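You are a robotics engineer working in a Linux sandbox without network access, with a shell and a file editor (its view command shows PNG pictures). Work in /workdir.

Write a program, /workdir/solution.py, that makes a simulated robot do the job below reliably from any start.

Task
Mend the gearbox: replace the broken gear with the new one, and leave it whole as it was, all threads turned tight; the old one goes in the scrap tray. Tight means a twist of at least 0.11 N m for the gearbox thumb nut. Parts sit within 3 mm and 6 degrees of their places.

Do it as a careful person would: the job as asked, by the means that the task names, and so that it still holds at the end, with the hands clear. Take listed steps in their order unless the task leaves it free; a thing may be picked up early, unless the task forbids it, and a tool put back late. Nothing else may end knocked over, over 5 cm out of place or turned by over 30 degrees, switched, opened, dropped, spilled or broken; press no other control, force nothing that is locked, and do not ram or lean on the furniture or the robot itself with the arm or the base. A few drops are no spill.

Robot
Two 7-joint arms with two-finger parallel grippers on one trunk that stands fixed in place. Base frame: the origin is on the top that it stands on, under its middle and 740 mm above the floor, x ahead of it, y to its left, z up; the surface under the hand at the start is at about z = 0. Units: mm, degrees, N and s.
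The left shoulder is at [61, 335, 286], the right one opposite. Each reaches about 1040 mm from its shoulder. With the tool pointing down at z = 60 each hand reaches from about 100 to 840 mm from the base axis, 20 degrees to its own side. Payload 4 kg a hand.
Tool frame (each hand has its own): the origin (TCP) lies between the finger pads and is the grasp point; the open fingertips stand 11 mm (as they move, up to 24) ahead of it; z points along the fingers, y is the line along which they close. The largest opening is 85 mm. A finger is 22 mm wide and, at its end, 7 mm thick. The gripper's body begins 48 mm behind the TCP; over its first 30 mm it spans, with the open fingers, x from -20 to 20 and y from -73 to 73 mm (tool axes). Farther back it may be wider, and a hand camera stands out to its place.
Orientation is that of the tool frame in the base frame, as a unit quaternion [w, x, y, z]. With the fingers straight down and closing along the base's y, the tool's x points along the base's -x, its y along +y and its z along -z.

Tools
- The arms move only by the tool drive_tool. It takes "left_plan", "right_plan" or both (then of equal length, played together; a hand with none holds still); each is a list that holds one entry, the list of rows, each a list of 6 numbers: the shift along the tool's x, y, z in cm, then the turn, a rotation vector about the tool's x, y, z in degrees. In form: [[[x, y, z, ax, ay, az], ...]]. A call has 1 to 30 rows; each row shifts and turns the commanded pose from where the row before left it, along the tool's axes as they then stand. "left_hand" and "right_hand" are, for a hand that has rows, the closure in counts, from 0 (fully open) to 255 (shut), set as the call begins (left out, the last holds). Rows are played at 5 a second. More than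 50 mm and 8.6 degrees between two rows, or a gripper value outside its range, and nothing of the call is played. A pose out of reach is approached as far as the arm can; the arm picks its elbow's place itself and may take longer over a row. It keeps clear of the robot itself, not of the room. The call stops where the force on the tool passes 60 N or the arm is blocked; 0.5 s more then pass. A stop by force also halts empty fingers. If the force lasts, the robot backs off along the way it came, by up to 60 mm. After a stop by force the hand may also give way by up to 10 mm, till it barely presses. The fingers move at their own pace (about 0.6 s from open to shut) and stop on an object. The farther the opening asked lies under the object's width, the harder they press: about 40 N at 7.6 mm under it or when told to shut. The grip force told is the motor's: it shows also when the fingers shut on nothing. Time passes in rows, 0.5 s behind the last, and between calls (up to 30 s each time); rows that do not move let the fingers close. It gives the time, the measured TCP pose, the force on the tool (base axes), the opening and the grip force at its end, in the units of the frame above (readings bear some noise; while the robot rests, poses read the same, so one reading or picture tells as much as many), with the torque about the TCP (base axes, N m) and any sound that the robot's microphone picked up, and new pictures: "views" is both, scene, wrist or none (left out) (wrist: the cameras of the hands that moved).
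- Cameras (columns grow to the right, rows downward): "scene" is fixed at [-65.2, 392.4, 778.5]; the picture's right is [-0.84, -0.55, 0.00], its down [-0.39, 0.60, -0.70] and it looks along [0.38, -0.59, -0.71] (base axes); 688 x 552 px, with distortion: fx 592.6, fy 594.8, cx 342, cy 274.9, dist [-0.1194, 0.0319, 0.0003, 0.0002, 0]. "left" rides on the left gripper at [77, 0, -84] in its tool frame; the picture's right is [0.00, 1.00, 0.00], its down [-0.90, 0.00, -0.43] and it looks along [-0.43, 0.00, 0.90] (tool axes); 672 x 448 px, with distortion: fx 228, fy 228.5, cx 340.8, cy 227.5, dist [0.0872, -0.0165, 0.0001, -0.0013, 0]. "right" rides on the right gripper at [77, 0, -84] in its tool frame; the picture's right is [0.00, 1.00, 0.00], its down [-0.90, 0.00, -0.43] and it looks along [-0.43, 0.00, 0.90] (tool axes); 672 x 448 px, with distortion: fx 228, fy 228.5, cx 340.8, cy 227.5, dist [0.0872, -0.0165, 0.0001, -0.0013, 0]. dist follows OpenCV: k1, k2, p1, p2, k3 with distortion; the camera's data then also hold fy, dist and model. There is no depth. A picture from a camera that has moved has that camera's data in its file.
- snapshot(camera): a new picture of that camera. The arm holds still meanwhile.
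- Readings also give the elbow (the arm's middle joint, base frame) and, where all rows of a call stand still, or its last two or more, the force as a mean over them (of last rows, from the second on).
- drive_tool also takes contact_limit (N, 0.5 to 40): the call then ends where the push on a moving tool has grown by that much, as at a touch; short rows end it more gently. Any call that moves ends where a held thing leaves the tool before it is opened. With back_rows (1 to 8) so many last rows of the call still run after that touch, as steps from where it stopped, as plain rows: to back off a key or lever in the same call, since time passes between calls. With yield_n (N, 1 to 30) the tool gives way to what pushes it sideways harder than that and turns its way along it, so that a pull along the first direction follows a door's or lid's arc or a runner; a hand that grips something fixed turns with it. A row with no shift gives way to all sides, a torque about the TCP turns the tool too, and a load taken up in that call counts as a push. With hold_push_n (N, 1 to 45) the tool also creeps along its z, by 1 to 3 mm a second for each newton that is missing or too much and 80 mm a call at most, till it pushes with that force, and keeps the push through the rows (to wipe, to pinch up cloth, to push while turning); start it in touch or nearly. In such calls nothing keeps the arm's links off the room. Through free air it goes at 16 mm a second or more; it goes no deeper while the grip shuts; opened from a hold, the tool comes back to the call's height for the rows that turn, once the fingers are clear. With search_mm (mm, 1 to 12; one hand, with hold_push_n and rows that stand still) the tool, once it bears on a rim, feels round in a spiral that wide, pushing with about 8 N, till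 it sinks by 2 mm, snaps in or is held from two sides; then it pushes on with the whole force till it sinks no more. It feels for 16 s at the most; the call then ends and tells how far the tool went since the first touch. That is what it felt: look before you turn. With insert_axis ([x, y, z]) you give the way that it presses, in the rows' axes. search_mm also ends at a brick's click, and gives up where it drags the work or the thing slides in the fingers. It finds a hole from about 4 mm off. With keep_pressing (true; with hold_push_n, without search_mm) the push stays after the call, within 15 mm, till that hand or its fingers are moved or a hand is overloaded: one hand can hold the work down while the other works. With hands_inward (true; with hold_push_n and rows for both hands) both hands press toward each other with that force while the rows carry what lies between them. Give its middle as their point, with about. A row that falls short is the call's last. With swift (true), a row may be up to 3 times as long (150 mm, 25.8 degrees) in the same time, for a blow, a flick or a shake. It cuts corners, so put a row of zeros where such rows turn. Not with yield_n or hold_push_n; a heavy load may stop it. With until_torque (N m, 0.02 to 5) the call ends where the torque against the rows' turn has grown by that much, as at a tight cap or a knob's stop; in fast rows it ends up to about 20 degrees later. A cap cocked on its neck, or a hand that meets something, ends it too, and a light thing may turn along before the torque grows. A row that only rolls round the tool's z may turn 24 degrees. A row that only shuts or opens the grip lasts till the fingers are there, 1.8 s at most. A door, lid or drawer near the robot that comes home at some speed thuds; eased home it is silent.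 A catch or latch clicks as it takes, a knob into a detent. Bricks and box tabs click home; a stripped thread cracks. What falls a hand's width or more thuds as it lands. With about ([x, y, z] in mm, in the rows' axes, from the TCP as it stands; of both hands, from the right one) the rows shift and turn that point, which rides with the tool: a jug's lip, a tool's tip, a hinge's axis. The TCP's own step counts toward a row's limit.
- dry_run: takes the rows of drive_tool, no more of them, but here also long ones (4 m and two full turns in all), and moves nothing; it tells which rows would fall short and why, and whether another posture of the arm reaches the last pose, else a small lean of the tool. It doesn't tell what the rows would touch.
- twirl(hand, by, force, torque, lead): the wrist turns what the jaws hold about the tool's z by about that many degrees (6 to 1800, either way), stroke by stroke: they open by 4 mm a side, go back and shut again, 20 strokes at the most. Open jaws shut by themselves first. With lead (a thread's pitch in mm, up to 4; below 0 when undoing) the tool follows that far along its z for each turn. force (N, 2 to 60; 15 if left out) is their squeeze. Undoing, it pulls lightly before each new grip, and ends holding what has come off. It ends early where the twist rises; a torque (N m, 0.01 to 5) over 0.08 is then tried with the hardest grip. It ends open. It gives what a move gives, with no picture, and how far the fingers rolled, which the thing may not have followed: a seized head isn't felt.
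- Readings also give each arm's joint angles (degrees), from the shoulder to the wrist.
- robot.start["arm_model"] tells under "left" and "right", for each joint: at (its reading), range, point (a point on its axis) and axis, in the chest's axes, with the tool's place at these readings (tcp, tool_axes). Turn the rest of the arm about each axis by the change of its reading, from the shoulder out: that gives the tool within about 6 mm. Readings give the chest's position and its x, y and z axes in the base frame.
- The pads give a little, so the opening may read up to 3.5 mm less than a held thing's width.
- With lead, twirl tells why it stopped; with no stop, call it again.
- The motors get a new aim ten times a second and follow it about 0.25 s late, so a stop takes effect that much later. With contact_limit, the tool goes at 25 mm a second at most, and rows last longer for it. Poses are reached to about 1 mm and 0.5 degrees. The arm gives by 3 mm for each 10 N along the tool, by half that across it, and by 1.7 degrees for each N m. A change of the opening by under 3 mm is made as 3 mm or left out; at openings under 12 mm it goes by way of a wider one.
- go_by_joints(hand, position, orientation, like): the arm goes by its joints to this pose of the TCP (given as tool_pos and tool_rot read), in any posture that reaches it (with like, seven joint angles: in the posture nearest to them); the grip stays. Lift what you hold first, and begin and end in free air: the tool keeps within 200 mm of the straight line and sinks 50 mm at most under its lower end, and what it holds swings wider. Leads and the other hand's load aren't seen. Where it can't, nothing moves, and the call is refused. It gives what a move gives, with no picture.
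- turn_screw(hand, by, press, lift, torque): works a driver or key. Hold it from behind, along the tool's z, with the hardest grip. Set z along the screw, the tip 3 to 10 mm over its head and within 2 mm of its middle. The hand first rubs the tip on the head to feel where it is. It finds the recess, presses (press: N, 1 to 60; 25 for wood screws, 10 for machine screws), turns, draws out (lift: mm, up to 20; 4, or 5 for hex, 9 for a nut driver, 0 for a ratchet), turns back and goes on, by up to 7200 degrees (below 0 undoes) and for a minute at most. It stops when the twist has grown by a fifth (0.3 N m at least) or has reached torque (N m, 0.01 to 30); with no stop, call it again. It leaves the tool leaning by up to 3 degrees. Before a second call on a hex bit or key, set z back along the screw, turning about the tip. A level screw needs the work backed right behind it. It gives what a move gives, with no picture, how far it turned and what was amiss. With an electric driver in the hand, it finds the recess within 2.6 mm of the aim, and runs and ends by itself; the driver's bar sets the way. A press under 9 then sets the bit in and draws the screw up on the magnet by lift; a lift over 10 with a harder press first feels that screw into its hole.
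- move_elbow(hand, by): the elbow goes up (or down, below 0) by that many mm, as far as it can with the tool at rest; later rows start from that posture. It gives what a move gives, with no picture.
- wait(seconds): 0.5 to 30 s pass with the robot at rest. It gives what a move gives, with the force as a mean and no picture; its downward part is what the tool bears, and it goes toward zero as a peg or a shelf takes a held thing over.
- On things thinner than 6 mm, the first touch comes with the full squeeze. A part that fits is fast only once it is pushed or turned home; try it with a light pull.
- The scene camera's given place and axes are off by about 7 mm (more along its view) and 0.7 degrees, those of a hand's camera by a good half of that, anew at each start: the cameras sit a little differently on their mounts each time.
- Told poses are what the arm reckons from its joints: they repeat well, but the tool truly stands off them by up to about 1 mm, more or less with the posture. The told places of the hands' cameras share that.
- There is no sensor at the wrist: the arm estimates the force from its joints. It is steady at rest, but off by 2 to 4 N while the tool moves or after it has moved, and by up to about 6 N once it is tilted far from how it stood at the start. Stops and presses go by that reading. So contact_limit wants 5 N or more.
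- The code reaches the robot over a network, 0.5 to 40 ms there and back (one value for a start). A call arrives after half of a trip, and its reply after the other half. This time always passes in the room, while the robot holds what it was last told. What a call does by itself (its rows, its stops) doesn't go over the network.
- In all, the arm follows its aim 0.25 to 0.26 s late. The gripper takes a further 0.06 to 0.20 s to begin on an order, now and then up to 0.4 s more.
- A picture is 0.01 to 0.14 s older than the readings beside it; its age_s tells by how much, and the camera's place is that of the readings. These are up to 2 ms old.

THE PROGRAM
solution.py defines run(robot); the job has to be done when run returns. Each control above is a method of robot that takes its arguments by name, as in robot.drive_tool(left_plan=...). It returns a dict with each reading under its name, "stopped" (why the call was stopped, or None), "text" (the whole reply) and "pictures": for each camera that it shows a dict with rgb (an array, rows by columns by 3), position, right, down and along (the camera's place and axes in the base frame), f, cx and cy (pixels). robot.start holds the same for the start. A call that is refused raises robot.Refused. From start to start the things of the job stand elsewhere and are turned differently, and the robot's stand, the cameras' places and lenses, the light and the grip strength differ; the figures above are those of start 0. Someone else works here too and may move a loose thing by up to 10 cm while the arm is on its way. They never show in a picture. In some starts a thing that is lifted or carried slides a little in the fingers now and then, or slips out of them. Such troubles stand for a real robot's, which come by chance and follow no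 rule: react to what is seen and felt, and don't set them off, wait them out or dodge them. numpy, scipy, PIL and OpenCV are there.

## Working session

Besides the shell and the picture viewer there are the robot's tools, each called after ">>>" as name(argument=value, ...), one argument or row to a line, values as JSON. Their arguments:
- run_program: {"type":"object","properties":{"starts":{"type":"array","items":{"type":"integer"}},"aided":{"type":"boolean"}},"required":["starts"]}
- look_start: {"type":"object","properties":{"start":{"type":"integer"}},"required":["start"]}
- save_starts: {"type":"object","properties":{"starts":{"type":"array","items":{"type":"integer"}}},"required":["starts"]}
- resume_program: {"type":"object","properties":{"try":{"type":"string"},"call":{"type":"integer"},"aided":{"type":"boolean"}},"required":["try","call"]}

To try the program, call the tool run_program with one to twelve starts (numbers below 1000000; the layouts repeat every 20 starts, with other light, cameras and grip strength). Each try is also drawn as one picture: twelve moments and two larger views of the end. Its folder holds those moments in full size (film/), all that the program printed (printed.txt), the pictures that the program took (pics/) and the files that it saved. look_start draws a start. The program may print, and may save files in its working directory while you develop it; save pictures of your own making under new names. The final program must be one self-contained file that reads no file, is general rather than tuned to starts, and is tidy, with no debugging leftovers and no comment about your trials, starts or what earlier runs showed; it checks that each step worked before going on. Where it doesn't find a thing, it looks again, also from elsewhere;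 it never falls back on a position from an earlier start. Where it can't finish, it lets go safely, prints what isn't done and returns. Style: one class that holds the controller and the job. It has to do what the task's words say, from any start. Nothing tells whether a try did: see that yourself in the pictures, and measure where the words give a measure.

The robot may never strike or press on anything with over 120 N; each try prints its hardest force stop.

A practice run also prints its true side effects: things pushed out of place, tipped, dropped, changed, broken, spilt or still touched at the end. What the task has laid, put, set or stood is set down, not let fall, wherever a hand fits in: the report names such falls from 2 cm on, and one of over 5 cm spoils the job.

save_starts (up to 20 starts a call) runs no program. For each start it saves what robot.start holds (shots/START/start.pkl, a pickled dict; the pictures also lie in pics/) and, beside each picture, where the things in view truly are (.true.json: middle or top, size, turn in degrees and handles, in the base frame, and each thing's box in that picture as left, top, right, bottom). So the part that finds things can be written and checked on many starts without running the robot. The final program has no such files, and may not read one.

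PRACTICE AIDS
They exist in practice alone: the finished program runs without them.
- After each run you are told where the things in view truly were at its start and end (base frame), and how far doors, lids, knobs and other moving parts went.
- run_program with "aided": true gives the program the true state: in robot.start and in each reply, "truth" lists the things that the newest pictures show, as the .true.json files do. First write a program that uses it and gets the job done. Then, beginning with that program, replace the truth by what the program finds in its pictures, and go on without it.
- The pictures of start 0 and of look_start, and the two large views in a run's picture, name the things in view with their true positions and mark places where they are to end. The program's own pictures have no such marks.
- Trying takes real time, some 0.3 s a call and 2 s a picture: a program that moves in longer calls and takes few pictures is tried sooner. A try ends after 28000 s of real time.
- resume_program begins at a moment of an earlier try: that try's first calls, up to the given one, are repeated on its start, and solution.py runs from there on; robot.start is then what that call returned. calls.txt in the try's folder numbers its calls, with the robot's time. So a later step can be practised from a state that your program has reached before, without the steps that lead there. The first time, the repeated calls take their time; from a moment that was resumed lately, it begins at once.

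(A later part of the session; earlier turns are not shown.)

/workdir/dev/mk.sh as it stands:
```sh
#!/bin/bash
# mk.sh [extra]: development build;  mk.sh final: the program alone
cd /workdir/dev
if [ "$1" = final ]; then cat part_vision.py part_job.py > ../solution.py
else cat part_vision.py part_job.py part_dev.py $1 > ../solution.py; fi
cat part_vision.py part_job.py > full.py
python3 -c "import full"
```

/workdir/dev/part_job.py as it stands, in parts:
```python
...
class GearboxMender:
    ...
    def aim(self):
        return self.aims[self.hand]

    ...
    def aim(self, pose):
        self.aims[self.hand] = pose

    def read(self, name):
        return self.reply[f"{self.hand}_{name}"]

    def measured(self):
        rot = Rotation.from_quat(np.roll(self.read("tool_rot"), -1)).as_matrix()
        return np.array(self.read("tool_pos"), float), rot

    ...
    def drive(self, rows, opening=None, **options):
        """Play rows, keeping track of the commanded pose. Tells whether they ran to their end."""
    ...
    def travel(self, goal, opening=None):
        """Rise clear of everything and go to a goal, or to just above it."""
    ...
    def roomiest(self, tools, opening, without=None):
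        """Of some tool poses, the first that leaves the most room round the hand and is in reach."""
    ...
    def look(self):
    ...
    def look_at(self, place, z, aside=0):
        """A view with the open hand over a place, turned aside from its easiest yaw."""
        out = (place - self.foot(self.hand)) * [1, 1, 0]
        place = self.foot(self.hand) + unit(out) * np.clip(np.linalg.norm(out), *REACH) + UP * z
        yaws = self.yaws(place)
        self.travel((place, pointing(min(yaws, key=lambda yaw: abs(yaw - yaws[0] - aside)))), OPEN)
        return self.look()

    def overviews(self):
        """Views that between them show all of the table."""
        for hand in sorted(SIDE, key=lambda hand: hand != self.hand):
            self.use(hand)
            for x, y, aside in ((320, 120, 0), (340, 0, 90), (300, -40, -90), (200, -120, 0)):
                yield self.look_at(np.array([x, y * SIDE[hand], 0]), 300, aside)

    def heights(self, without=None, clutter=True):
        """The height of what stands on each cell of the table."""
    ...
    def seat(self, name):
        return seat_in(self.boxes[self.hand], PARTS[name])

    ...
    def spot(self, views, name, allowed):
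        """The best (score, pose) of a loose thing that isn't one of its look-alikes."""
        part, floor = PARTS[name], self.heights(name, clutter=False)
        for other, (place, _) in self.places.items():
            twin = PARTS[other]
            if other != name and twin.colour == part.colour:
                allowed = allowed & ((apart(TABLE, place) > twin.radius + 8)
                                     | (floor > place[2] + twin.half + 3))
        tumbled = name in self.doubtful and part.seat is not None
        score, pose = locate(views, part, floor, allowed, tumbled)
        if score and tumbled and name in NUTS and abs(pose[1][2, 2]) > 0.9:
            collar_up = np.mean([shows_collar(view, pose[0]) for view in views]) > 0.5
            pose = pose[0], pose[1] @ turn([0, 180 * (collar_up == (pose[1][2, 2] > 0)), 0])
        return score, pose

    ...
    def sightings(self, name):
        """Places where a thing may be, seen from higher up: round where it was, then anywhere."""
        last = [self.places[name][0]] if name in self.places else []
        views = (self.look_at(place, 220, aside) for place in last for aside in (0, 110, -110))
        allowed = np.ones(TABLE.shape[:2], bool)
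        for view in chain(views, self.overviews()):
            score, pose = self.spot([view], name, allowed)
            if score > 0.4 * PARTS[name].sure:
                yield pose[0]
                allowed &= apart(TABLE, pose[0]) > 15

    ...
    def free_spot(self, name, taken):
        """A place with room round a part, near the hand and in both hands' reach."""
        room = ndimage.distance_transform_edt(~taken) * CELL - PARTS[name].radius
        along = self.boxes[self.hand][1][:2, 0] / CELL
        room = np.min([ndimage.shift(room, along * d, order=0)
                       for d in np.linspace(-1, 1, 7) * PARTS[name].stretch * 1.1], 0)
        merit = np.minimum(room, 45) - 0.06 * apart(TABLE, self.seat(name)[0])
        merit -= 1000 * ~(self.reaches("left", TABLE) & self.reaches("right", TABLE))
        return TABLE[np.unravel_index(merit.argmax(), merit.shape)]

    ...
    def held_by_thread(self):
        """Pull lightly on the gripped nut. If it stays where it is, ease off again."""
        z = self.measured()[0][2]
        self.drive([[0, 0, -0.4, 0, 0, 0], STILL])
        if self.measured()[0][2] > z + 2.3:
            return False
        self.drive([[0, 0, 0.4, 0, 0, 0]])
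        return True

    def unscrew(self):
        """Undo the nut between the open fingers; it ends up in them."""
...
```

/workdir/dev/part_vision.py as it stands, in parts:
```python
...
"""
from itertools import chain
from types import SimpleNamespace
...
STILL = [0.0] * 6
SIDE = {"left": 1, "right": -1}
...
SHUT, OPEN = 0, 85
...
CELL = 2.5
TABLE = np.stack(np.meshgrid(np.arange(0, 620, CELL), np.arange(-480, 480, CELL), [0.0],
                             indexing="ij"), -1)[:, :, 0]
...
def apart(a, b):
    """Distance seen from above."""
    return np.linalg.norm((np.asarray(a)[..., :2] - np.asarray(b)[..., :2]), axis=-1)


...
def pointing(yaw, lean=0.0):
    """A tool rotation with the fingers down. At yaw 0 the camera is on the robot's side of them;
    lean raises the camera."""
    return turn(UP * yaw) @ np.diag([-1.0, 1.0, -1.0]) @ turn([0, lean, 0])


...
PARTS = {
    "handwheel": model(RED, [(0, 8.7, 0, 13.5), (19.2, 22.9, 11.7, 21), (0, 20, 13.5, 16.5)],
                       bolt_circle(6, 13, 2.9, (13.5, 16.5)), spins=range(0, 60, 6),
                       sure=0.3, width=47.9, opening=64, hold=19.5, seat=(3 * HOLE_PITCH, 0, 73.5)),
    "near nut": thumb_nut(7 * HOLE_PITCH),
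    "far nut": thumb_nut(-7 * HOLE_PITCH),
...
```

>>> run_program(
  starts=[0,5],
  aided=true,
)

```text
start 0: the program ran to its end; ended at 1648 s after 906 calls; force stops 0; side effects: none; picture: runs/022_start0/film.png
truly, at the start (base frame, mm): steel pinion middle [338.0, 38.0, 49.0], turned -90.0 degrees; new gear middle [412.0, 187.0, 18.0], turned -40.0 degrees; yellow gear middle [338.0, -38.0, 40.0], turned -90.0 degrees; green top plate middle [338.0, 0.0, 55.0], turned -90.0 degrees; gearbox thumb nut middle [338.0, 89.0, 66.0], turned -90.0 degrees; gearbox thumb nut middle [338.0, -89.0, 66.0], turned -90.0 degrees; red handwheel middle [338.0, 38.0, 74.0], turned -90.0 degrees; broken gear middle [338.0, 0.0, 40.0], turned -90.0 degrees; scrap tray top [233.0, -262.0, 4.0], turned -57.0 degrees; leaflet middle [575.0, -15.0, 133.0], turned -91.0 degrees; brass pole middle [428.0, 299.0, 47.0], turned -90.0 degrees; brass pole middle [428.0, 337.0, 47.0], turned -90.0 degrees; scrap tray middle [233.0, -262.0, 12.0], turned -57.0 degrees; white horse middle [358.0, 344.0, 22.0], turned -97.0 degrees; brass pole middle [428.0, 375.0, 47.0], turned -90.0 degrees; white horse middle [303.0, 340.0, 22.0], turned -87.0 degrees
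truly, at the end (base frame, mm): steel pinion middle [338.0, 38.0, 49.0], turned -85.0 degrees; new gear middle [412.0, 187.0, 18.0], turned -40.0 degrees; yellow gear middle [374.0, -254.0, 18.0], turned -90.0 degrees; green top plate middle [223.0, -1.0, 5.0], turned -90.0 degrees; gearbox thumb nut middle [332.0, 227.0, 6.0], turned -149.0 degrees; gearbox thumb nut middle [399.0, -170.0, 6.0], turned -143.0 degrees; red handwheel middle [270.0, 178.0, 11.0], turned -91.0 degrees; broken gear middle [234.0, -260.0, 22.0], turned -89.0 degrees; scrap tray top [233.0, -262.0, 4.0], turned -57.0 degrees; brass pole middle [428.0, 451.0, 47.0], turned -90.0 degrees; brass pole middle [428.0, 413.0, 47.0], turned -90.0 degrees; leaflet middle [577.0, 590.0, 133.0], turned -90.0 degrees; brass pole middle [428.0, 375.0, 47.0], turned -90.0 degrees; brass pole middle [428.0, 337.0, 47.0], turned -90.0 degrees; white horse middle [353.0, 444.0, 22.0], turned -86.0 degrees; brass pole middle [428.0, 299.0, 47.0], turned -90.0 degrees
[506] broken gear: the place is out of reach
[630] broken gear: the place is out of reach
[760] broken gear: the place is out of reach
[886] broken gear: the place is out of reach
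[1010] broken gear: the place is out of reach
[1139] broken gear: the place is out of reach
[1266] broken gear: the place is out of reach
[1391] broken gear: the place is out of reach
[1518] broken gear: the place is out of reach
[1644] broken gear: the place is out of reach
[1644] Stopped, as too many tries with the broken gear. Not done: scrap broken gear, mount new gear, mount yellow gear, mount top plate, mount far nut, mount near nut, mount handwheel

start 5: the program ran to its end; ended at 736 s after 409 calls; force stops 0; side effects: none; picture: runs/022_start5/film.png
truly, at the start (base frame, mm): new gear middle [177.0, -116.0, 18.0], turned -29.0 degrees; yellow gear middle [388.0, -88.0, 40.0], turned -90.0 degrees; green top plate middle [388.0, -50.0, 55.0], turned -90.0 degrees; gearbox thumb nut middle [388.0, 39.0, 66.0], turned -90.0 degrees; gearbox thumb nut middle [388.0, -139.0, 66.0], turned -90.0 degrees; red handwheel middle [388.0, -12.0, 74.0], turned -90.0 degrees; broken gear middle [388.0, -50.0, 40.0], turned -90.0 degrees; scrap tray top [280.0, -268.0, 4.0], turned -166.0 degrees; leaflet middle [569.0, -159.0, 133.0], turned -89.0 degrees; brass pole middle [478.0, 249.0, 47.0], turned -90.0 degrees; brass pole middle [478.0, 287.0, 47.0], turned -90.0 degrees; brass pole middle [478.0, 325.0, 47.0], turned -90.0 degrees; white horse middle [408.0, 294.0, 22.0], turned -97.0 degrees; scrap tray middle [280.0, -268.0, 12.0], turned -166.0 degrees; pole block middle [478.0, 325.0, 7.0], turned -90.0 degrees; brass pole middle [478.0, 363.0, 47.0], turned -90.0 degrees
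truly, at the end (base frame, mm): steel pinion middle [388.0, -12.0, 49.0], turned -95.0 degrees; new gear middle [177.0, -116.0, 18.0], turned -29.0 degrees; yellow gear middle [179.0, -20.0, 18.0], turned -90.0 degrees; green top plate middle [274.0, 8.0, 5.0], turned -90.0 degrees; gearbox thumb nut middle [357.0, 136.0, 6.0], turned -146.0 degrees; gearbox thumb nut middle [396.0, -242.0, 6.0], turned -130.0 degrees; red handwheel middle [457.0, 128.0, 11.0], turned -90.0 degrees; broken gear middle [281.0, -268.0, 22.0], turned -89.0 degrees; scrap tray top [280.0, -268.0, 4.0], turned -166.0 degrees; brass pole middle [478.0, 401.0, 47.0], turned -90.0 degrees; leaflet middle [627.0, 540.0, 133.0], turned -90.0 degrees; white horse middle [403.0, 394.0, 22.0], turned -86.0 degrees; white horse middle [348.0, 389.0, 22.0], turned -81.0 degrees; roundabout base middle [368.0, 540.0, 96.0], turned -90.0 degrees; pole block middle [478.0, 325.0, 7.0], turned -90.0 degrees; blue striped drum middle [228.0, 415.0, 35.0], turned -90.0 degrees
[723] Stopped, as the scrap tray is nowhere to be seen. Not done: scrap broken gear, mount new gear, mount yellow gear, mount top plate, mount far nut, mount near nut, mount handwheel
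```

```bash
cd /workdir/runs; grep -n "dry" 022_start0/log.txt | head -3; awk '/===== scrap/{f=1} f' 022_start0/log.txt | head -52 | tail -22 | cut -c1-190; echo; awk '/===== scrap/{f=1} f' 022_start5/log.txt | grep ">\|PRINT" | head -22 | cut -c1-170; grep "> " 022_start5/log.txt | head -22 | cut -c1-170
```

```text
285:#281 dry right hand would fall short: row 8, 9 (row 8: the arm would meet the robot's body; short by 42.0 mm and 0.0 degrees; no clear posture reaches the last pose from here)
346:#350 dry right hand would fall short: row 8, 9 (row 8: the arm would meet the robot's body; short by 42.0 mm and 0.0 degrees; no clear posture reaches the last pose from here)
407:#419 dry right hand would fall short: row 8, 9 (row 8: the arm would meet the robot's body; short by 42.0 mm and 0.0 degrees; no clear posture reaches the last pose from here)
#234 421.2 move l 15 [ 233.3 -261.1   83.3] y89.8 t0 F [0.2 0.4 2.6] w 85.3 {'left_hand': 0} 
#235 snap 28
   > spot scrap tray 0.23 [ 234.3 -261.7   54. ] h122.7 t0 cpu 4.3
   > inspect scrap tray None TRUE [233.0, -262.0, 12.0] y-57.0 t0 cpu 4.6
#237 426.4 move l 1 [ 233.5 -260.9  101.1] y89.8 t0 F [ 0.2 -1.4  1.1] w 85.3  
#238 428.3 move l 7 [ 233.4 -261.3  220.3] y89.7 t0 F [-1.8 -1.2  0.2] w 85.3 {'left_hand': 0} 
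#239 snap 29
   > spot scrap tray 0.37 [ 242.1 -262.3   50.1] h-147.5 t0 cpu 1.0
#241 432.9 move l 15 [ 241.9 -261.8  103.8] y-165.2 t0 F [-2.4 -1.6  2.1] w 85.3 {'left_hand': 0} 
#242 snap 30
#244 439.2 move l 29 [ 242.2 -261.4  103.1] y-15.2 t0 F [ 0.  -1.1  0.2] w 85.3 {'left_hand': 0} 
#245 snap 31
#247 442.9 move l 15 [ 242.2 -261.5  104. ] y89.8 t0 F [-1.1 -1.6  0.5] w 85.3 {'left_hand': 0} 
#248 snap 32
   > spot scrap tray 0.20 [ 236.5 -262.    58.5] h122.8 t0 cpu 3.8
   > inspect scrap tray None TRUE [233.0, -262.0, 12.0] y-57.0 t0 cpu 4.0
#250 450.0 move l 15 [ 233.4 -260.8  220.6] y-164.9 t0 F [-0.6 -1.2  2. ] w 85.3 {'left_hand': 0} 
#251 snap 33
   > spot scrap tray 0.30 [ 232.8 -261.7   49. ] h-145.6 t0 cpu 1.0
#253 452.9 move l 6 [ 233.  -260.6  117.8] y-165.1 t0 F [-1.3  0.2  2.7] w 85.3 {'left_hand': 0} 
#254 snap 34
#256 459.3 move l 29 [ 232.4 -260.5  102.5] y-15.5 t0 F [-0.2 -1.   0.9] w 85.3 {'left_hand': 0} 

   > spot scrap tray 0.64 [ 281.1 -268.2   12.1] h14.1 t0 cpu 0.6
   > inspect scrap tray [ 281.1 -268.2   12.1] h14.1 t0 TRUE [280.0, -268.0, 12.0] y-166.0 t0 cpu 0.7
   > inspect broken gear [388.1 -50.   40. ] h89.8 t0 TRUE [388.0, -50.0, 40.0] y-90.0 t0 cpu 0.2
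   > spot scrap tray 0.23 [ 282.9 -268.1   54.6] h101.5 t0 cpu 0.9
   > inspect scrap tray None TRUE [280.0, -268.0, 12.0] y-166.0 t0 cpu 1.0
   > spot scrap tray 0.14 [ 287.  -267.8   52.2] h17.8 t0 cpu 2.4
   > inspect scrap tray None TRUE [280.0, -268.0, 12.0] y-166.0 t0 cpu 2.7
   > spot scrap tray 0.41 [ 279.3 -266.5   40.4] h103.8 t0 cpu 0.9
   > spot scrap tray 0.16 [ 285.  -268.    49.7] h16.5 t0 cpu 2.3
   > inspect scrap tray None TRUE [280.0, -268.0, 12.0] y-166.0 t0 cpu 2.6
   > spot scrap tray 0.34 [ 296.2 -255.3   51.4] h-166.4 t0 cpu 1.1
   > spot scrap tray 0.19 [ 282.  -264.9   51.4] h14.2 t0 cpu 2.6
   > inspect scrap tray None TRUE [280.0, -268.0, 12.0] y-166.0 t0 cpu 2.8
   > spot scrap tray 0.47 [ 291.8 -280.4   38.9] h104.7 t0 cpu 1.1
   > spot scrap tray 0.20 [ 278.5 -269.6   48.9] h14.3 t0 cpu 2.5
   > inspect scrap tray None TRUE [280.0, -268.0, 12.0] y-166.0 t0 cpu 2.8
   > spot scrap tray 0.38 [ 288.7 -267.3   42.3] h102.6 t0 cpu 0.7
   > spot scrap tray 0.19 [ 280.9 -265.5   50.4] h14.6 t0 cpu 2.4
   > inspect scrap tray None TRUE [280.0, -268.0, 12.0] y-166.0 t0 cpu 2.6
   > spot scrap tray 0.32 [ 283.  -265.    46.5] h102.8 t0 cpu 0.7
   > spot scrap tray 0.15 [ 286.1 -267.9   50.5] h18.1 t0 cpu 2.6
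   > inspect scrap tray None TRUE [280.0, -268.0, 12.0] y-166.0 t0 cpu 2.9
   > spot new gear 0.41 [ 182.8 -120.5   18.1] h16.3 t0 cpu 0.2
   > spot scrap tray 0.56 [ 287.5 -269.7   12.1] h14.2 t0 cpu 1.3
   > measure_gearbox [388.1 -50.    0. ] h89.8 t0 [ 3.6 -0.3 -4.9  0.3 -0.3  0.6] TRUE [388.0, -50.0, 55.0] y-90.0 t0 cpu 1.4
   > measure_gearbox [389.3 -50.1   0. ] h90.0 t0 [ -0.4  -0.2 -11.    0.2   0.    0.1] TRUE [388.0, -50.0, 55.0] y-90.0 t0 cpu 1.2
   > inspect handwheel [389.3 -12.   73.5] h90.0 t0 TRUE [388.0, -12.0, 74.0] y-90.0 t0 cpu 0.2
   > free_spot top plate [275.    7.5   0. ] cpu 0.0
   > free_spot handwheel [457.5 127.5   0. ] cpu 0.0
   > spot handwheel 0.68 [458.1 127.7  10.5] h29.0 t0 cpu 0.1
   > inspect handwheel [458.1 127.7  10.5] h29.0 t0 TRUE [457.0, 128.0, 11.0] y-90.0 t0 cpu 0.2
   > inspect near nut [389.4  38.8  66. ] h90.0 t0 TRUE [388.0, 39.0, 66.0] y-90.0 t0 cpu 0.1
   > free_spot top plate [275.    7.5   0. ] cpu 0.0
   > free_spot near nut [357.5 137.5   0. ] cpu 0.0
   > spot near nut 0.68 [358.2 136.4   6. ] h0.1 t0 cpu 0.1
   > inspect near nut [358.2 136.4   6. ] h0.1 t0 TRUE [357.0, 136.0, 6.0] y-146.0 t0 cpu 0.2
   > inspect far nut [ 389.2 -139.    66. ] h90.0 t0 TRUE [388.0, -139.0, 66.0] y-90.0 t0 cpu 0.1
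   > free_spot top plate [275.    7.5   0. ] cpu 0.0
   > free_spot far nut [ 397.5 -242.5    0. ] cpu 0.0
   > spot far nut 0.72 [ 398.  -242.7    6. ] h0.0 t0 cpu 0.1
   > inspect far nut [ 398.  -242.7    6. ] h0.0 t0 TRUE [396.0, -242.0, 6.0] y-130.0 t0 cpu 0.2
   > inspect top plate [389.3 -50.1  55. ] h90.0 t0 TRUE [388.0, -50.0, 55.0] y-90.0 t0 cpu 0.2
   > free_spot top plate [275.    7.5   0. ] cpu 0.0
   > spot top plate 0.51 [275.1   7.7   4.9] h89.9 t0 cpu 0.6
```

```bash
cd /workdir/runs; awk '/===== strip handwheel/{f=1} /===== strip far/{f=0} f' 022_start0/log.txt | cut -c1-150 | awk 'NR<=36 || NR>=58'; grep -B3 -m1 "dry" 022_start0/log.txt | cut -c1-150
```

```text
===== strip handwheel call 46
#48 65.5 move r 24 [337.8  36.4 125.1] y-89.8 t0 F [ 0.2  0.3 -0.3] w 85.3 {'right_hand': 0} 
#49 snap 13
     fit inspect 0.72 [337.3  36.8  74. ] h90.2 t0
   > inspect handwheel [337.3  36.8  73.5] h90.1 t0 TRUE [338.0, 38.0, 74.0] y-90.0 t0 cpu 0.2
#51 66.6 move r 2 [337.1  36.4 120.5] y-89.8 t0 F [-0.1  1.1 -0.4] w 64.4 {'right_hand': 63} 
#52 68.3 touch r 6 [337.6  37.3  93. ] y-89.8 t0 F [ 0.5  0.5 -0.2] w 64.4 {'contact_limit': 10} 
#53 70.0 settle r 6 [337.3  36.3  93.2] y-89.8 t0 F [ 1.7  0.5 -0.6] w 64.4  
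#54 71.6 close_ r 1 [337.4  36.3  93.3] y-89.8 t0 F [ 1.7  0.5 -0.4] w 47.9 {'right_hand': 255} 
#55 73.9 move r 9 [337.4  37.2 109. ] y-89.8 t0 F [-0.2  0.1 -1. ] w 47.9   heard: pop
   > free_spot top plate [222.5  -2.5   0. ] cpu 0.0
   > free_spot handwheel [270.  177.5   0. ] cpu 0.0
#58 75.0 move r 2 [337.3  37.2 119. ] y-89.8 t0 F [-1.2  0.1 -1.3] w 47.9  
#59 77.3 move r 9 [269.6 177.2  77.8] y-89.8 t0 F [-0.3  0.  -1. ] w 47.9  
#60 81.5 touch r 20 [270.  177.   30.6] y-89.8 t0 F [-1.4  1.7 -0.3] w 47.9 {'contact_limit': 7} row 19 (right hand): CONTACT; the
#61 82.4 releas r 1 [270.  177.   30.5] y-89.8 t0 F [-1.2  2.  -0.8] w 65.5 {'right_hand': 57} 
#63 83.5 move r 3 [270.3 177.1  73. ] y-89.8 t0 F [ 0.7  0.7 -1.2] w 65.5  
#64 85.3 move r 5 [270.1 177.3 125.2] y-89.8 t0 F [ 1.6  0.1 -0.4] w 85.3 {'right_hand': 0} 
#65 snap 14
   > spot handwheel 0.69 [269.8 176.3  10.5] h27.9 t0 cpu 0.1
   > inspect handwheel [269.8 176.3  10.5] h27.9 t0 TRUE [270.0, 178.0, 11.0] y-91.0 t0 cpu 0.2
===== strip near nut call 65
#67 87.2 move r 6 [337.   86.7 125. ] y-89.8 t0 F [ 0.5  1.3 -1.2] w 85.3 {'right_hand': 0} 
#68 snap 15
     fit inspect 0.59 [337.2  87.7  67.8] h90.1 t0
   > inspect near nut [337.3  87.6  66. ] h90.1 t0 TRUE [338.0, 89.0, 66.0] y-90.0 t0 cpu 0.1
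#70 92.1 move r 21 [336.7  87.3 108.7] y116.7 t0 F [-0.9 -1.3 -0.2] w 39.6 {'right_hand': 135} 
#71 93.6 touch r 5 [337.4  88.   86.5] y116.5 t0 F [-0.8 -0.8 -1.1] w 39.6 {'contact_limit': 10} 
#72 95.3 settle r 6 [337.4  87.8  86.7] y116.4 t0 F [ 0.6  0.9 -1.1] w 39.6  
#73 100.6 unscre r 15 [336.6  88.   87.6] y32.6 t0 F [-2.5  2.9  1.4] w 22.3 {'right_hand': 255} 
#74 101.5 held_b r 2 [336.6  87.9  87.6] y32.6 t0 F [-1.6  5.9 -7.3] w 22.3  
#75 102.2 held_b r 1 [336.6  87.9  87.6] y32.6 t0 F [-2.4  3.9 -1.1] w 22.3  
#76 107.3 unscre r 15 [336.8  88.2  87.7] y116.2 t0 F [0.3 0.4 0. ] w 32.0 {'right_hand': 159} 
#77 112.4 unscre r 15 [336.4  87.9  87.8] y32.6 t0 F [-1.5  3.3  0. ] w 22.3 {'right_hand': 255} 
#78 113.3 held_b r 2 [336.4  87.9  87.8] y32.6 t0 F [-0.6  5.3 -7.9] w 22.3  
#79 114.1 held_b r 1 [336.5  87.9  87.8] y32.5 t0 F [-1.7  2.9 -0.2] w 22.3  
#101 183.1 unscre r 15 [336.6  87.6  93.4] y32.8 t0 F [-2.4  1.4 -0.6] w 22.3 {'right_hand': 255} 
#102 184.0 held_b r 2 [336.8  88.   96.3] y32.4 t0 F [-0.4  1.  -2. ] w 22.3  
#103 184.7 close_ r 1 [336.8  88.   96.2] y32.3 t0 F [-0.1  1.  -2. ] w 22.3 {'right_hand': 255} 
#104 187.0 move r 9 [337.4  87.3 113.2] y32.3 t0 F [ 0.4  0.8 -1.6] w 22.3  
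   > free_spot top plate [222.5  -2.5   0. ] cpu 0.0
   > free_spot near nut [330.  227.5   0. ] cpu 0.0
#107 190.6 move r 15 [330.  227.8  73.3] y-75.0 t0 F [ 0.7  0.2 -0.9] w 22.3  
#108 195.0 touch r 21 [330.5 227.5  28.1] y-74.9 t0 F [0.2 0.4 0.8] w 22.3 {'contact_limit': 7} row 19 (right hand): CONTACT; the
#109 196.1 releas r 1 [330.5 227.5  27.9] y-75.0 t0 F [0.5 0.6 0.2] w 40.0 {'right_hand': 134} 
#111 197.2 move r 3 [330.2 226.8  72.6] y-75.0 t0 F [ 0.6  0.2 -0.9] w 40.0  
#112 198.7 move r 5 [331.1 227.2 125.5] y-90.0 t0 F [-0.5  0.7 -1.5] w 85.3 {'right_hand': 0} 
#113 snap 16
   > spot near nut 0.61 [330.6 226.    6. ] h0.0 t0 cpu 0.1
   > inspect near nut [330.6 226.    6. ] h0.0 t0 TRUE [332.0, 227.0, 6.0] y-149.0 t0 cpu 0.2
#276 498.6 move l 1 [320.2 120.4 331.5] y89.8 t0 F [-1.5 -1.8  0.5] w 85.3  
#278 502.7 move l 18 [449.9 440.8 381.8] y89.8 t0 F [-1.8 -2.2 -0.5] w 85.3 {'left_hand': 0} 
#280 506.2 move r 15 [ 329.4 -169.6  330. ] y-90.0 t0 F [ 0.   1.4 -0.2] w 85.0  
#281 dry right hand would fall short: row 8, 9 (row 8: the arm would meet the robot's body; short by 42.0 mm and 0.0 degrees; no clear posture reaches
```

```bash
cd /workdir/dev; python3 - <<'E'
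s=open('part_vision.py').read()
s=s.replace("from itertools import chain","from contextlib import suppress\nfrom itertools import chain")
open('part_vision.py','w').write(s)
s=open('part_job.py').read()
def rep(a,b):
    global s
    assert s.count(a)==1,(s.count(a),a)
    s=s.replace(a,b)
rep('''        yaws = self.yaws(place)
        self.travel((place, pointing(min(yaws, key=lambda yaw: abs(yaw - yaws[0] - aside)))), OPEN)
        return self.look()
''','''        yaws = self.yaws(place)
        yaws = sorted(yaws, key=lambda yaw: abs(yaw - yaws[0] - aside))[:5]
        self.travel(self.roomiest([(place, pointing(yaw)) for yaw in yaws], OPEN), OPEN)
        return self.look()

    def views_from(self, stations):
        """A view from each (place, z, aside) that the hand can get to."""
        for station in stations:
            with suppress(RuntimeError):
                yield self.look_at(*station)
''')
rep('''            for x, y, aside in ((320, 120, 0), (340, 0, 90), (300, -40, -90), (200, -120, 0)):
                yield self.look_at(np.array([x, y * SIDE[hand], 0]), 300, aside)
''','''            yield from self.views_from(
                (np.array([x, y * SIDE[hand], 0]), 300, aside * SIDE[hand])
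                for x, y, aside in ((280, 150, 0), (300, 260, -90), (380, 40, 90), (250, 0, 0)))
''')
rep('''        views = (self.look_at(place, 220, aside) for place in last for aside in (0, 110, -110))
''','''        views = self.views_from((place, 220, aside) for place in last for aside in (0, 110, -110))
''')
rep('''        part, floor = PARTS[name], self.heights(name, clutter=False)
''','''        part, floor = PARTS[name], self.heights(name, clutter=False) * (name != "scrap tray")
''')
rep('''        z = self.measured()[0][2]
        self.drive([[0, 0, -0.4, 0, 0, 0], STILL])
        if self.measured()[0][2] > z + 2.3:
            return False
        self.drive([[0, 0, 0.4, 0, 0, 0]])
        return True
''','''        z = self.measured()[0][2]
        pull = round((z + 3.5 - self.aim[0][2]) / 10, 2)
        self.drive([[0, 0, -pull, 0, 0, 0], STILL])
        if self.measured()[0][2] > z + 1.7:
            return False
        self.drive([[0, 0, pull, 0, 0, 0]])
        return True
''')
rep('''        merit = np.minimum(room, 45) - 0.06 * apart(TABLE, self.seat(name)[0])
''','''        aloof = ndimage.distance_transform_edt(self.clutter < 40) * CELL
        merit = (np.minimum(room, 45) + 0.1 * np.minimum(aloof, 120)
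                 - 0.06 * apart(TABLE, self.seat(name)[0]))
''')
open('part_job.py','w').write(s)
E
./mk.sh
```

```text
(no output)
```

>>> run_program(
  starts=[0,9,6,2],
  aided=true,
)

```text
start 0: the program ran to its end; ended at 811 s after 509 calls; force stops 0; side effects: none; picture: runs/023_start0/film.png
truly, at the start (base frame, mm): steel pinion middle [338.0, 38.0, 49.0], turned -90.0 degrees; new gear middle [412.0, 187.0, 18.0], turned -40.0 degrees; yellow gear middle [338.0, -38.0, 40.0], turned -90.0 degrees; green top plate middle [338.0, 0.0, 55.0], turned -90.0 degrees; gearbox thumb nut middle [338.0, 89.0, 66.0], turned -90.0 degrees; gearbox thumb nut middle [338.0, -89.0, 66.0], turned -90.0 degrees; red handwheel middle [338.0, 38.0, 74.0], turned -90.0 degrees; broken gear middle [338.0, 0.0, 40.0], turned -90.0 degrees; scrap tray top [233.0, -262.0, 4.0], turned -57.0 degrees; leaflet middle [575.0, -15.0, 133.0], turned -91.0 degrees; brass pole middle [428.0, 299.0, 47.0], turned -90.0 degrees; brass pole middle [428.0, 337.0, 47.0], turned -90.0 degrees; scrap tray middle [233.0, -262.0, 12.0], turned -57.0 degrees; white horse middle [358.0, 344.0, 22.0], turned -97.0 degrees; brass pole middle [428.0, 375.0, 47.0], turned -90.0 degrees; white horse middle [303.0, 340.0, 22.0], turned -87.0 degrees
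truly, at the end (base frame, mm): steel pinion middle [338.0, 38.0, 49.0], turned -90.0 degrees; new gear middle [338.0, 0.0, 40.0], turned -40.0 degrees; yellow gear middle [338.0, -38.0, 40.0], turned -90.0 degrees; green top plate middle [338.0, 0.0, 55.0], turned -90.0 degrees; gearbox thumb nut middle [338.0, 89.0, 66.0], turned -48.0 degrees; gearbox thumb nut middle [338.0, -89.0, 66.0], turned -52.0 degrees; red handwheel middle [338.0, 38.0, 74.0], turned -91.0 degrees; broken gear middle [232.0, -261.0, 22.0], turned -90.0 degrees; scrap tray top [233.0, -262.0, 4.0], turned -57.0 degrees
[802] The gearbox is mended and the broken gear is in the scrap tray.

start 9: the program ran to its end; ended at 1078 s after 685 calls; force stops 0; side effects: none; picture: runs/023_start9/film.png
truly, at the start (base frame, mm): steel pinion middle [338.0, 38.0, 49.0], turned -90.0 degrees; new gear middle [296.0, 256.0, 18.0], turned -8.0 degrees; yellow gear middle [338.0, -38.0, 40.0], turned -90.0 degrees; green top plate middle [338.0, 0.0, 55.0], turned -90.0 degrees; gearbox thumb nut middle [338.0, 89.0, 66.0], turned -90.0 degrees; gearbox thumb nut middle [338.0, -89.0, 66.0], turned -90.0 degrees; red handwheel middle [338.0, 38.0, 74.0], turned -90.0 degrees; broken gear middle [338.0, 0.0, 40.0], turned -90.0 degrees; leaflet middle [530.0, 9.0, 133.0], turned -86.0 degrees; brass pole middle [428.0, 299.0, 47.0], turned -90.0 degrees; brass pole middle [428.0, 337.0, 47.0], turned -90.0 degrees; brass pole middle [428.0, 375.0, 47.0], turned -90.0 degrees; white horse middle [358.0, 344.0, 22.0], turned -97.0 degrees; pole block middle [428.0, 375.0, 7.0], turned -90.0 degrees; brass pole middle [428.0, 413.0, 47.0], turned -90.0 degrees; white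 horse middle [303.0, 340.0, 22.0], turned -87.0 degrees
truly, at the end (base frame, mm): new gear middle [338.0, 0.0, 40.0], turned -10.0 degrees; yellow gear middle [338.0, -38.0, 40.0], turned -90.0 degrees; green top plate middle [338.0, 0.0, 55.0], turned -90.0 degrees; gearbox thumb nut middle [338.0, 89.0, 66.0], turned -38.0 degrees; gearbox thumb nut middle [338.0, -89.0, 66.0], turned -62.0 degrees; red handwheel middle [338.0, 38.0, 74.0], turned -105.0 degrees; broken gear middle [223.0, -188.0, 22.0], turned -43.0 degrees; scrap tray top [223.0, -188.0, 4.0], turned -42.0 degrees; brass pole middle [428.0, 451.0, 47.0], turned -90.0 degrees; brass pole middle [428.0, 413.0, 47.0], turned -90.0 degrees; leaflet middle [577.0, 590.0, 133.0], turned -90.0 degrees; brass pole middle [428.0, 375.0, 47.0], turned -90.0 degrees; brass pole middle [428.0, 337.0, 47.0], turned -90.0 degrees; white horse middle [353.0, 444.0, 22.0], turned -86.0 degrees; brass pole middle [428.0, 299.0, 47.0], turned -90.0 degrees; pole block middle [428.0, 375.0, 7.0], turned -90.0 degrees
[203] near nut: it slipped out of the fingers
[435] broken gear: it slipped out of the fingers
[592] yellow gear: it is no longer where it was
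[662] far nut: it has to be set down and taken anew
[687] far nut: it has to be set down and taken anew
[715] far nut: it has to be set down and taken anew
[740] far nut: it has to be set down and taken anew
[1069] The gearbox is mended and the broken gear is in the scrap tray.

start 6: the program ran to its end; ended at 969 s after 640 calls; force stops 0; side effects: none; picture: runs/023_start6/film.png
truly, at the start (base frame, mm): new gear middle [131.0, 141.0, 18.0], turned 118.0 degrees; yellow gear middle [388.0, -38.0, 40.0], turned -90.0 degrees; green top plate middle [388.0, 0.0, 55.0], turned -90.0 degrees; gearbox thumb nut middle [388.0, 89.0, 66.0], turned -90.0 degrees; gearbox thumb nut middle [388.0, -89.0, 66.0], turned -90.0 degrees; red handwheel middle [388.0, 38.0, 74.0], turned -90.0 degrees; broken gear middle [388.0, 0.0, 40.0], turned -90.0 degrees; scrap tray top [279.0, -171.0, 4.0], turned -109.0 degrees; brass pole middle [478.0, 299.0, 47.0], turned -90.0 degrees; leaflet middle [602.0, -51.0, 133.0], turned -100.0 degrees; brass pole middle [478.0, 337.0, 47.0], turned -90.0 degrees; brass pole middle [478.0, 375.0, 47.0], turned -90.0 degrees; white horse middle [408.0, 344.0, 22.0], turned -97.0 degrees; brass pole middle [478.0, 413.0, 47.0], turned -90.0 degrees; pole block middle [478.0, 375.0, 7.0], turned -90.0 degrees; white horse middle [353.0, 339.0, 22.0], turned -87.0 degrees
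truly, at the end (base frame, mm): new gear middle [388.0, 0.0, 40.0], turned 118.0 degrees; yellow gear middle [388.0, -38.0, 40.0], turned -90.0 degrees; green top plate middle [388.0, 0.0, 55.0], turned -90.0 degrees; gearbox thumb nut middle [388.0, 89.0, 66.0], turned -66.0 degrees; gearbox thumb nut middle [388.0, -89.0, 66.0], turned -39.0 degrees; red handwheel middle [388.0, 38.0, 74.0], turned -89.0 degrees; broken gear middle [279.0, -171.0, 22.0], turned -90.0 degrees; scrap tray top [279.0, -171.0, 4.0], turned -109.0 degrees; brass pole middle [478.0, 451.0, 47.0], turned -90.0 degrees; brass pole middle [478.0, 413.0, 47.0], turned -90.0 degrees; brass pole middle [478.0, 375.0, 47.0], turned -90.0 degrees; white horse middle [403.0, 444.0, 22.0], turned -86.0 degrees; brass pole middle [478.0, 337.0, 47.0], turned -90.0 degrees; leaflet middle [627.0, 590.0, 133.0], turned -90.0 degrees; white horse middle [348.0, 439.0, 22.0], turned -81.0 degrees; white horse middle [408.0, 344.0, 22.0], turned -97.0 degrees
[960] The gearbox is mended and the broken gear is in the scrap tray.

start 2: the program ran to its end; ended at 858 s after 527 calls; force stops 0; side effects: none; picture: runs/023_start2/film.png
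truly, at the start (base frame, mm): new gear middle [208.0, 187.0, 18.0], turned -170.0 degrees; yellow gear middle [388.0, -88.0, 40.0], turned -90.0 degrees; green top plate middle [388.0, -50.0, 55.0], turned -90.0 degrees; gearbox thumb nut middle [388.0, 39.0, 66.0], turned -90.0 degrees; gearbox thumb nut middle [388.0, -139.0, 66.0], turned -90.0 degrees; red handwheel middle [388.0, -12.0, 74.0], turned -90.0 degrees; broken gear middle [388.0, -50.0, 40.0], turned -90.0 degrees; scrap tray top [207.0, -34.0, 4.0], turned 66.0 degrees; leaflet middle [600.0, -41.0, 133.0], turned -86.0 degrees; brass pole middle [478.0, 249.0, 47.0], turned -90.0 degrees; white horse middle [353.0, 290.0, 22.0], turned -87.0 degrees; scrap tray middle [207.0, -34.0, 12.0], turned 66.0 degrees; brass pole middle [478.0, 287.0, 47.0], turned -90.0 degrees; white horse middle [408.0, 295.0, 22.0], turned -97.0 degrees; white horse middle [295.0, 315.0, 22.0], turned -95.0 degrees; brass pole middle [478.0, 325.0, 47.0], turned -90.0 degrees
truly, at the end (base frame, mm): new gear middle [388.0, -50.0, 40.0], turned -170.0 degrees; yellow gear middle [388.0, -88.0, 40.0], turned -90.0 degrees; green top plate middle [389.0, -50.0, 55.0], turned -90.0 degrees; gearbox thumb nut middle [388.0, 39.0, 66.0], turned -64.0 degrees; gearbox thumb nut middle [388.0, -139.0, 66.0], turned -50.0 degrees; red handwheel middle [388.0, -12.0, 74.0], turned -94.0 degrees; broken gear middle [208.0, -33.0, 22.0], turned -90.0 degrees; scrap tray top [207.0, -34.0, 4.0], turned 66.0 degrees; brass pole middle [478.0, 401.0, 47.0], turned -90.0 degrees; leaflet middle [627.0, 540.0, 133.0], turned -90.0 degrees; brass pole middle [478.0, 363.0, 47.0], turned -90.0 degrees; white horse middle [403.0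, 395.0, 22.0], turned -86.0 degrees; brass pole middle [478.0, 325.0, 47.0], turned -90.0 degrees; white horse middle [348.0, 390.0, 22.0], turned -81.0 degrees; brass pole middle [478.0, 287.0, 47.0], turned -90.0 degrees; roundabout base middle [368.0, 540.0, 96.0], turned -90.0 degrees
[437] yellow gear: it slipped out of the fingers
[850] The gearbox is mended and the broken gear is in the scrap tray.
```

```bash
cd /workdir/runs; grep "=====\|>\|PRINT\|left the tool\|heard" 023_start9/log.txt | grep -v "free_spot" | sed 's/ cpu.*//' | awk '/===== strip near/{f=1} /===== strip far/{f=0} /===== scrap/{f=1} /===== mount new/{f=0} /===== mount yellow/{f=1} /===== mount top/{f=0} /===== mount far/{f=1} f' | cut -c1-165
```

```text
===== strip near nut call 67
   > inspect near nut [338.6  89.4  66. ] h89.9 t0 TRUE [338.0, 89.0, 66.0] y-90.0 t0
#110 202.6 move r 17 [346.8 178.1  73.6] y-73.9 t0 F [ 1.3 -2.3  0.4] w 0.0  row 15 (right hand): the held thing left the tool; the commanded pose is now th
PRINT near nut: it slipped out of the fingers
   > spot near nut 0.63 [346.3 168.7   6. ] h-0.2 t0
   > inspect near nut [346.3 168.7   6. ] h-0.2 t0 TRUE [346.0, 168.0, 6.0] y-136.0 t0
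   > spot near nut 0.60 [347.9 192.4   6. ] h0.0 t0
   > inspect near nut [347.9 192.4   6. ] h0.0 t0 TRUE [347.0, 192.0, 6.0] y-137.0 t0
===== scrap broken gear call 234
   > spot scrap tray 0.72 [ 223.9 -185.5   12.2] h138.7 t0
   > inspect scrap tray [ 223.9 -185.5   12.2] h138.7 t0 TRUE [224.0, -186.0, 12.0] y-41.0 t0
   > inspect broken gear [338.3   1.3  40. ] h90.2 t0 TRUE [338.0, 0.0, 40.0] y-90.0 t0
#258 435.0 move l 12 [ 238.6 -161.5   98.5] y90.2 t0 F [-0.4 -2.3  0.8] w 0.0  row 11 (left hand): the held thing left the tool; the commanded pose is now the
PRINT broken gear: it slipped out of the fingers
   > spot scrap tray 0.69 [ 223.1 -187.5   12.1] h138.2 t0
   > inspect scrap tray [ 223.1 -187.5   12.1] h138.2 t0 TRUE [223.0, -188.0, 12.0] y-42.0 t0
   > spot broken gear 0.40 [ 269.2 -128.5   25.6] h64.3 t31
   > inspect broken gear [ 269.2 -128.5   25.6] h64.3 t31 TRUE [269.0, -130.0, 25.0] y-69.0 t30
   > spot broken gear 0.40 [ 269.3 -128.5   25.7] h64.5 t31
   > inspect broken gear [ 269.3 -128.5   25.7] h64.5 t31 TRUE [269.0, -130.0, 25.0] y-69.0 t30
   > spot scrap tray 0.74 [ 223.3 -187.8   12.2] h138.5 t0
   > inspect scrap tray [ 223.3 -187.8   12.2] h138.5 t0 TRUE [223.0, -188.0, 12.0] y-42.0 t0
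   > spot broken gear 0.45 [ 223.2 -187.2   22.4] h2.4 t0
   > inspect broken gear [ 223.2 -187.2   22.4] h2.4 t0 TRUE [223.0, -188.0, 22.0] y-43.0 t0
===== mount yellow gear call 350
   > spot yellow gear 0.60 [ 410.5 -292.4   17.9] h0.6 t0
   > inspect yellow gear [ 410.5 -292.4   17.9] h0.6 t0 TRUE [410.0, -293.0, 18.0] y-90.0 t0
PRINT yellow gear: it is no longer where it was
   > spot yellow gear 0.62 [ 393.1 -205.1   17.8] h1.4 t0
   > inspect yellow gear [ 393.1 -205.1   17.8] h1.4 t0 TRUE [393.0, -206.0, 18.0] y-90.0 t0
   > spot yellow gear 0.62 [ 393.2 -205.4   18. ] h0.3 t0
   > inspect yellow gear [ 393.2 -205.4   18. ] h0.3 t0 TRUE [393.0, -206.0, 18.0] y-90.0 t0
   > check_hold yellow gear True [-0.   0.  32.4] lean 0.1 at [337.5 -37.9  97.5] TRUE [338.0, -38.0, 98.0] y-90.0 t0
   > inspect yellow gear [338.4 -37.6  40. ] h89.9 t0 TRUE [338.0, -38.0, 40.0] y-90.0 t0
===== mount far nut call 413
   > spot far nut 0.68 [157.7 -85.5   6. ] h0.1 t0
   > inspect far nut [157.7 -85.5   6. ] h0.1 t0 TRUE [157.0, -86.0, 6.0] y-149.0 t0
   > check_hold far nut True [-2.7  0.  21. ] lean 0.2 at [340.1 -87.1  86.2] TRUE [339.0, -87.0, 87.0] y-42.0 t0
PRINT far nut: it has to be set down and taken anew
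   > spot far nut 0.62 [147.4 -79.1   6. ] h0.0 t0
   > inspect far nut [147.4 -79.1   6. ] h0.0 t0 TRUE [147.0, -80.0, 6.0] y-148.0 t0
   > check_hold far nut True [-3.7  0.  21.2] lean 0.2 at [340.1 -87.3  85.4] TRUE [339.0, -88.0, 87.0] y-42.0 t0
PRINT far nut: it has to be set down and taken anew
   > spot far nut 0.63 [147.6 -78.5   6. ] h0.0 t0
   > inspect far nut [147.6 -78.5   6. ] h0.0 t0 TRUE [147.0, -79.0, 6.0] y-148.0 t0
   > check_hold far nut True [-2.9  0.  20.7] lean 0.1 at [339.9 -87.7  86.3] TRUE [339.0, -88.0, 87.0] y-41.0 t1
PRINT far nut: it has to be set down and taken anew
   > spot far nut 0.62 [147.3 -79.4   6. ] h0.1 t0
   > inspect far nut [147.3 -79.4   6. ] h0.1 t0 TRUE [147.0, -80.0, 6.0] y-148.0 t0
   > check_hold far nut True [-3.2  0.  19.8] lean 0.0 at [339.7 -86.7  87. ] TRUE [339.0, -87.0, 87.0] y-41.0 t1
PRINT far nut: it has to be set down and taken anew
   > spot far nut 0.66 [147.9 -80.3   6. ] h-0.2 t0
   > inspect far nut [147.9 -80.3   6. ] h-0.2 t0 TRUE [147.0, -81.0, 6.0] y-148.0 t0
   > check_hold far nut True [-2.5  0.  19.7] lean 0.2 at [340.1 -87.4  87. ] TRUE [340.0, -87.0, 87.0] y-41.0 t0
   > twist 0.271
   > inspect far nut [338.3 -88.4  66. ] h89.9 t0 TRUE [338.0, -89.0, 66.0] y-62.0 t0
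===== mount near nut call 575
   > spot near nut 0.63 [347.8 192.8   6. ] h-0.1 t0
   > inspect near nut [347.8 192.8   6. ] h-0.1 t0 TRUE [347.0, 192.0, 6.0] y-137.0 t0
   > check_hold near nut True [-1.9  0.  19.9] lean 0.0 at [341.3  90.4  87.4] TRUE [341.0, 90.0, 87.0] y-15.0 t1
   > twist 0.241
   > inspect near nut [338.6  89.4  66. ] h89.9 t0 TRUE [338.0, 89.0, 66.0] y-38.0 t0
===== mount handwheel call 648
   > spot handwheel 0.68 [ 336.  -228.7   10.5] h29.7 t0
   > inspect handwheel [ 336.  -228.7   10.5] h29.7 t0 TRUE [336.0, -229.0, 11.0] y-90.0 t0
   > check_hold handwheel True [-0.7 -0.  20. ] lean -0.1 at [338.7  39.   99.3] TRUE [339.0, 39.0, 100.0] y-105.0 t0
#674 1064.0 press_ r 10 [338.9  38.7 103.4] y-90.1 t0 F [-2.2 -8.9 25. ] w 0.0 {'hold_push_n': 25}  heard: snap
   > inspect handwheel [338.5  38.6  73.5] h89.9 t0 TRUE [338.0, 38.0, 74.0] y-105.0 t0
PRINT The gearbox is mended and the broken gear is in the scrap tray.
```

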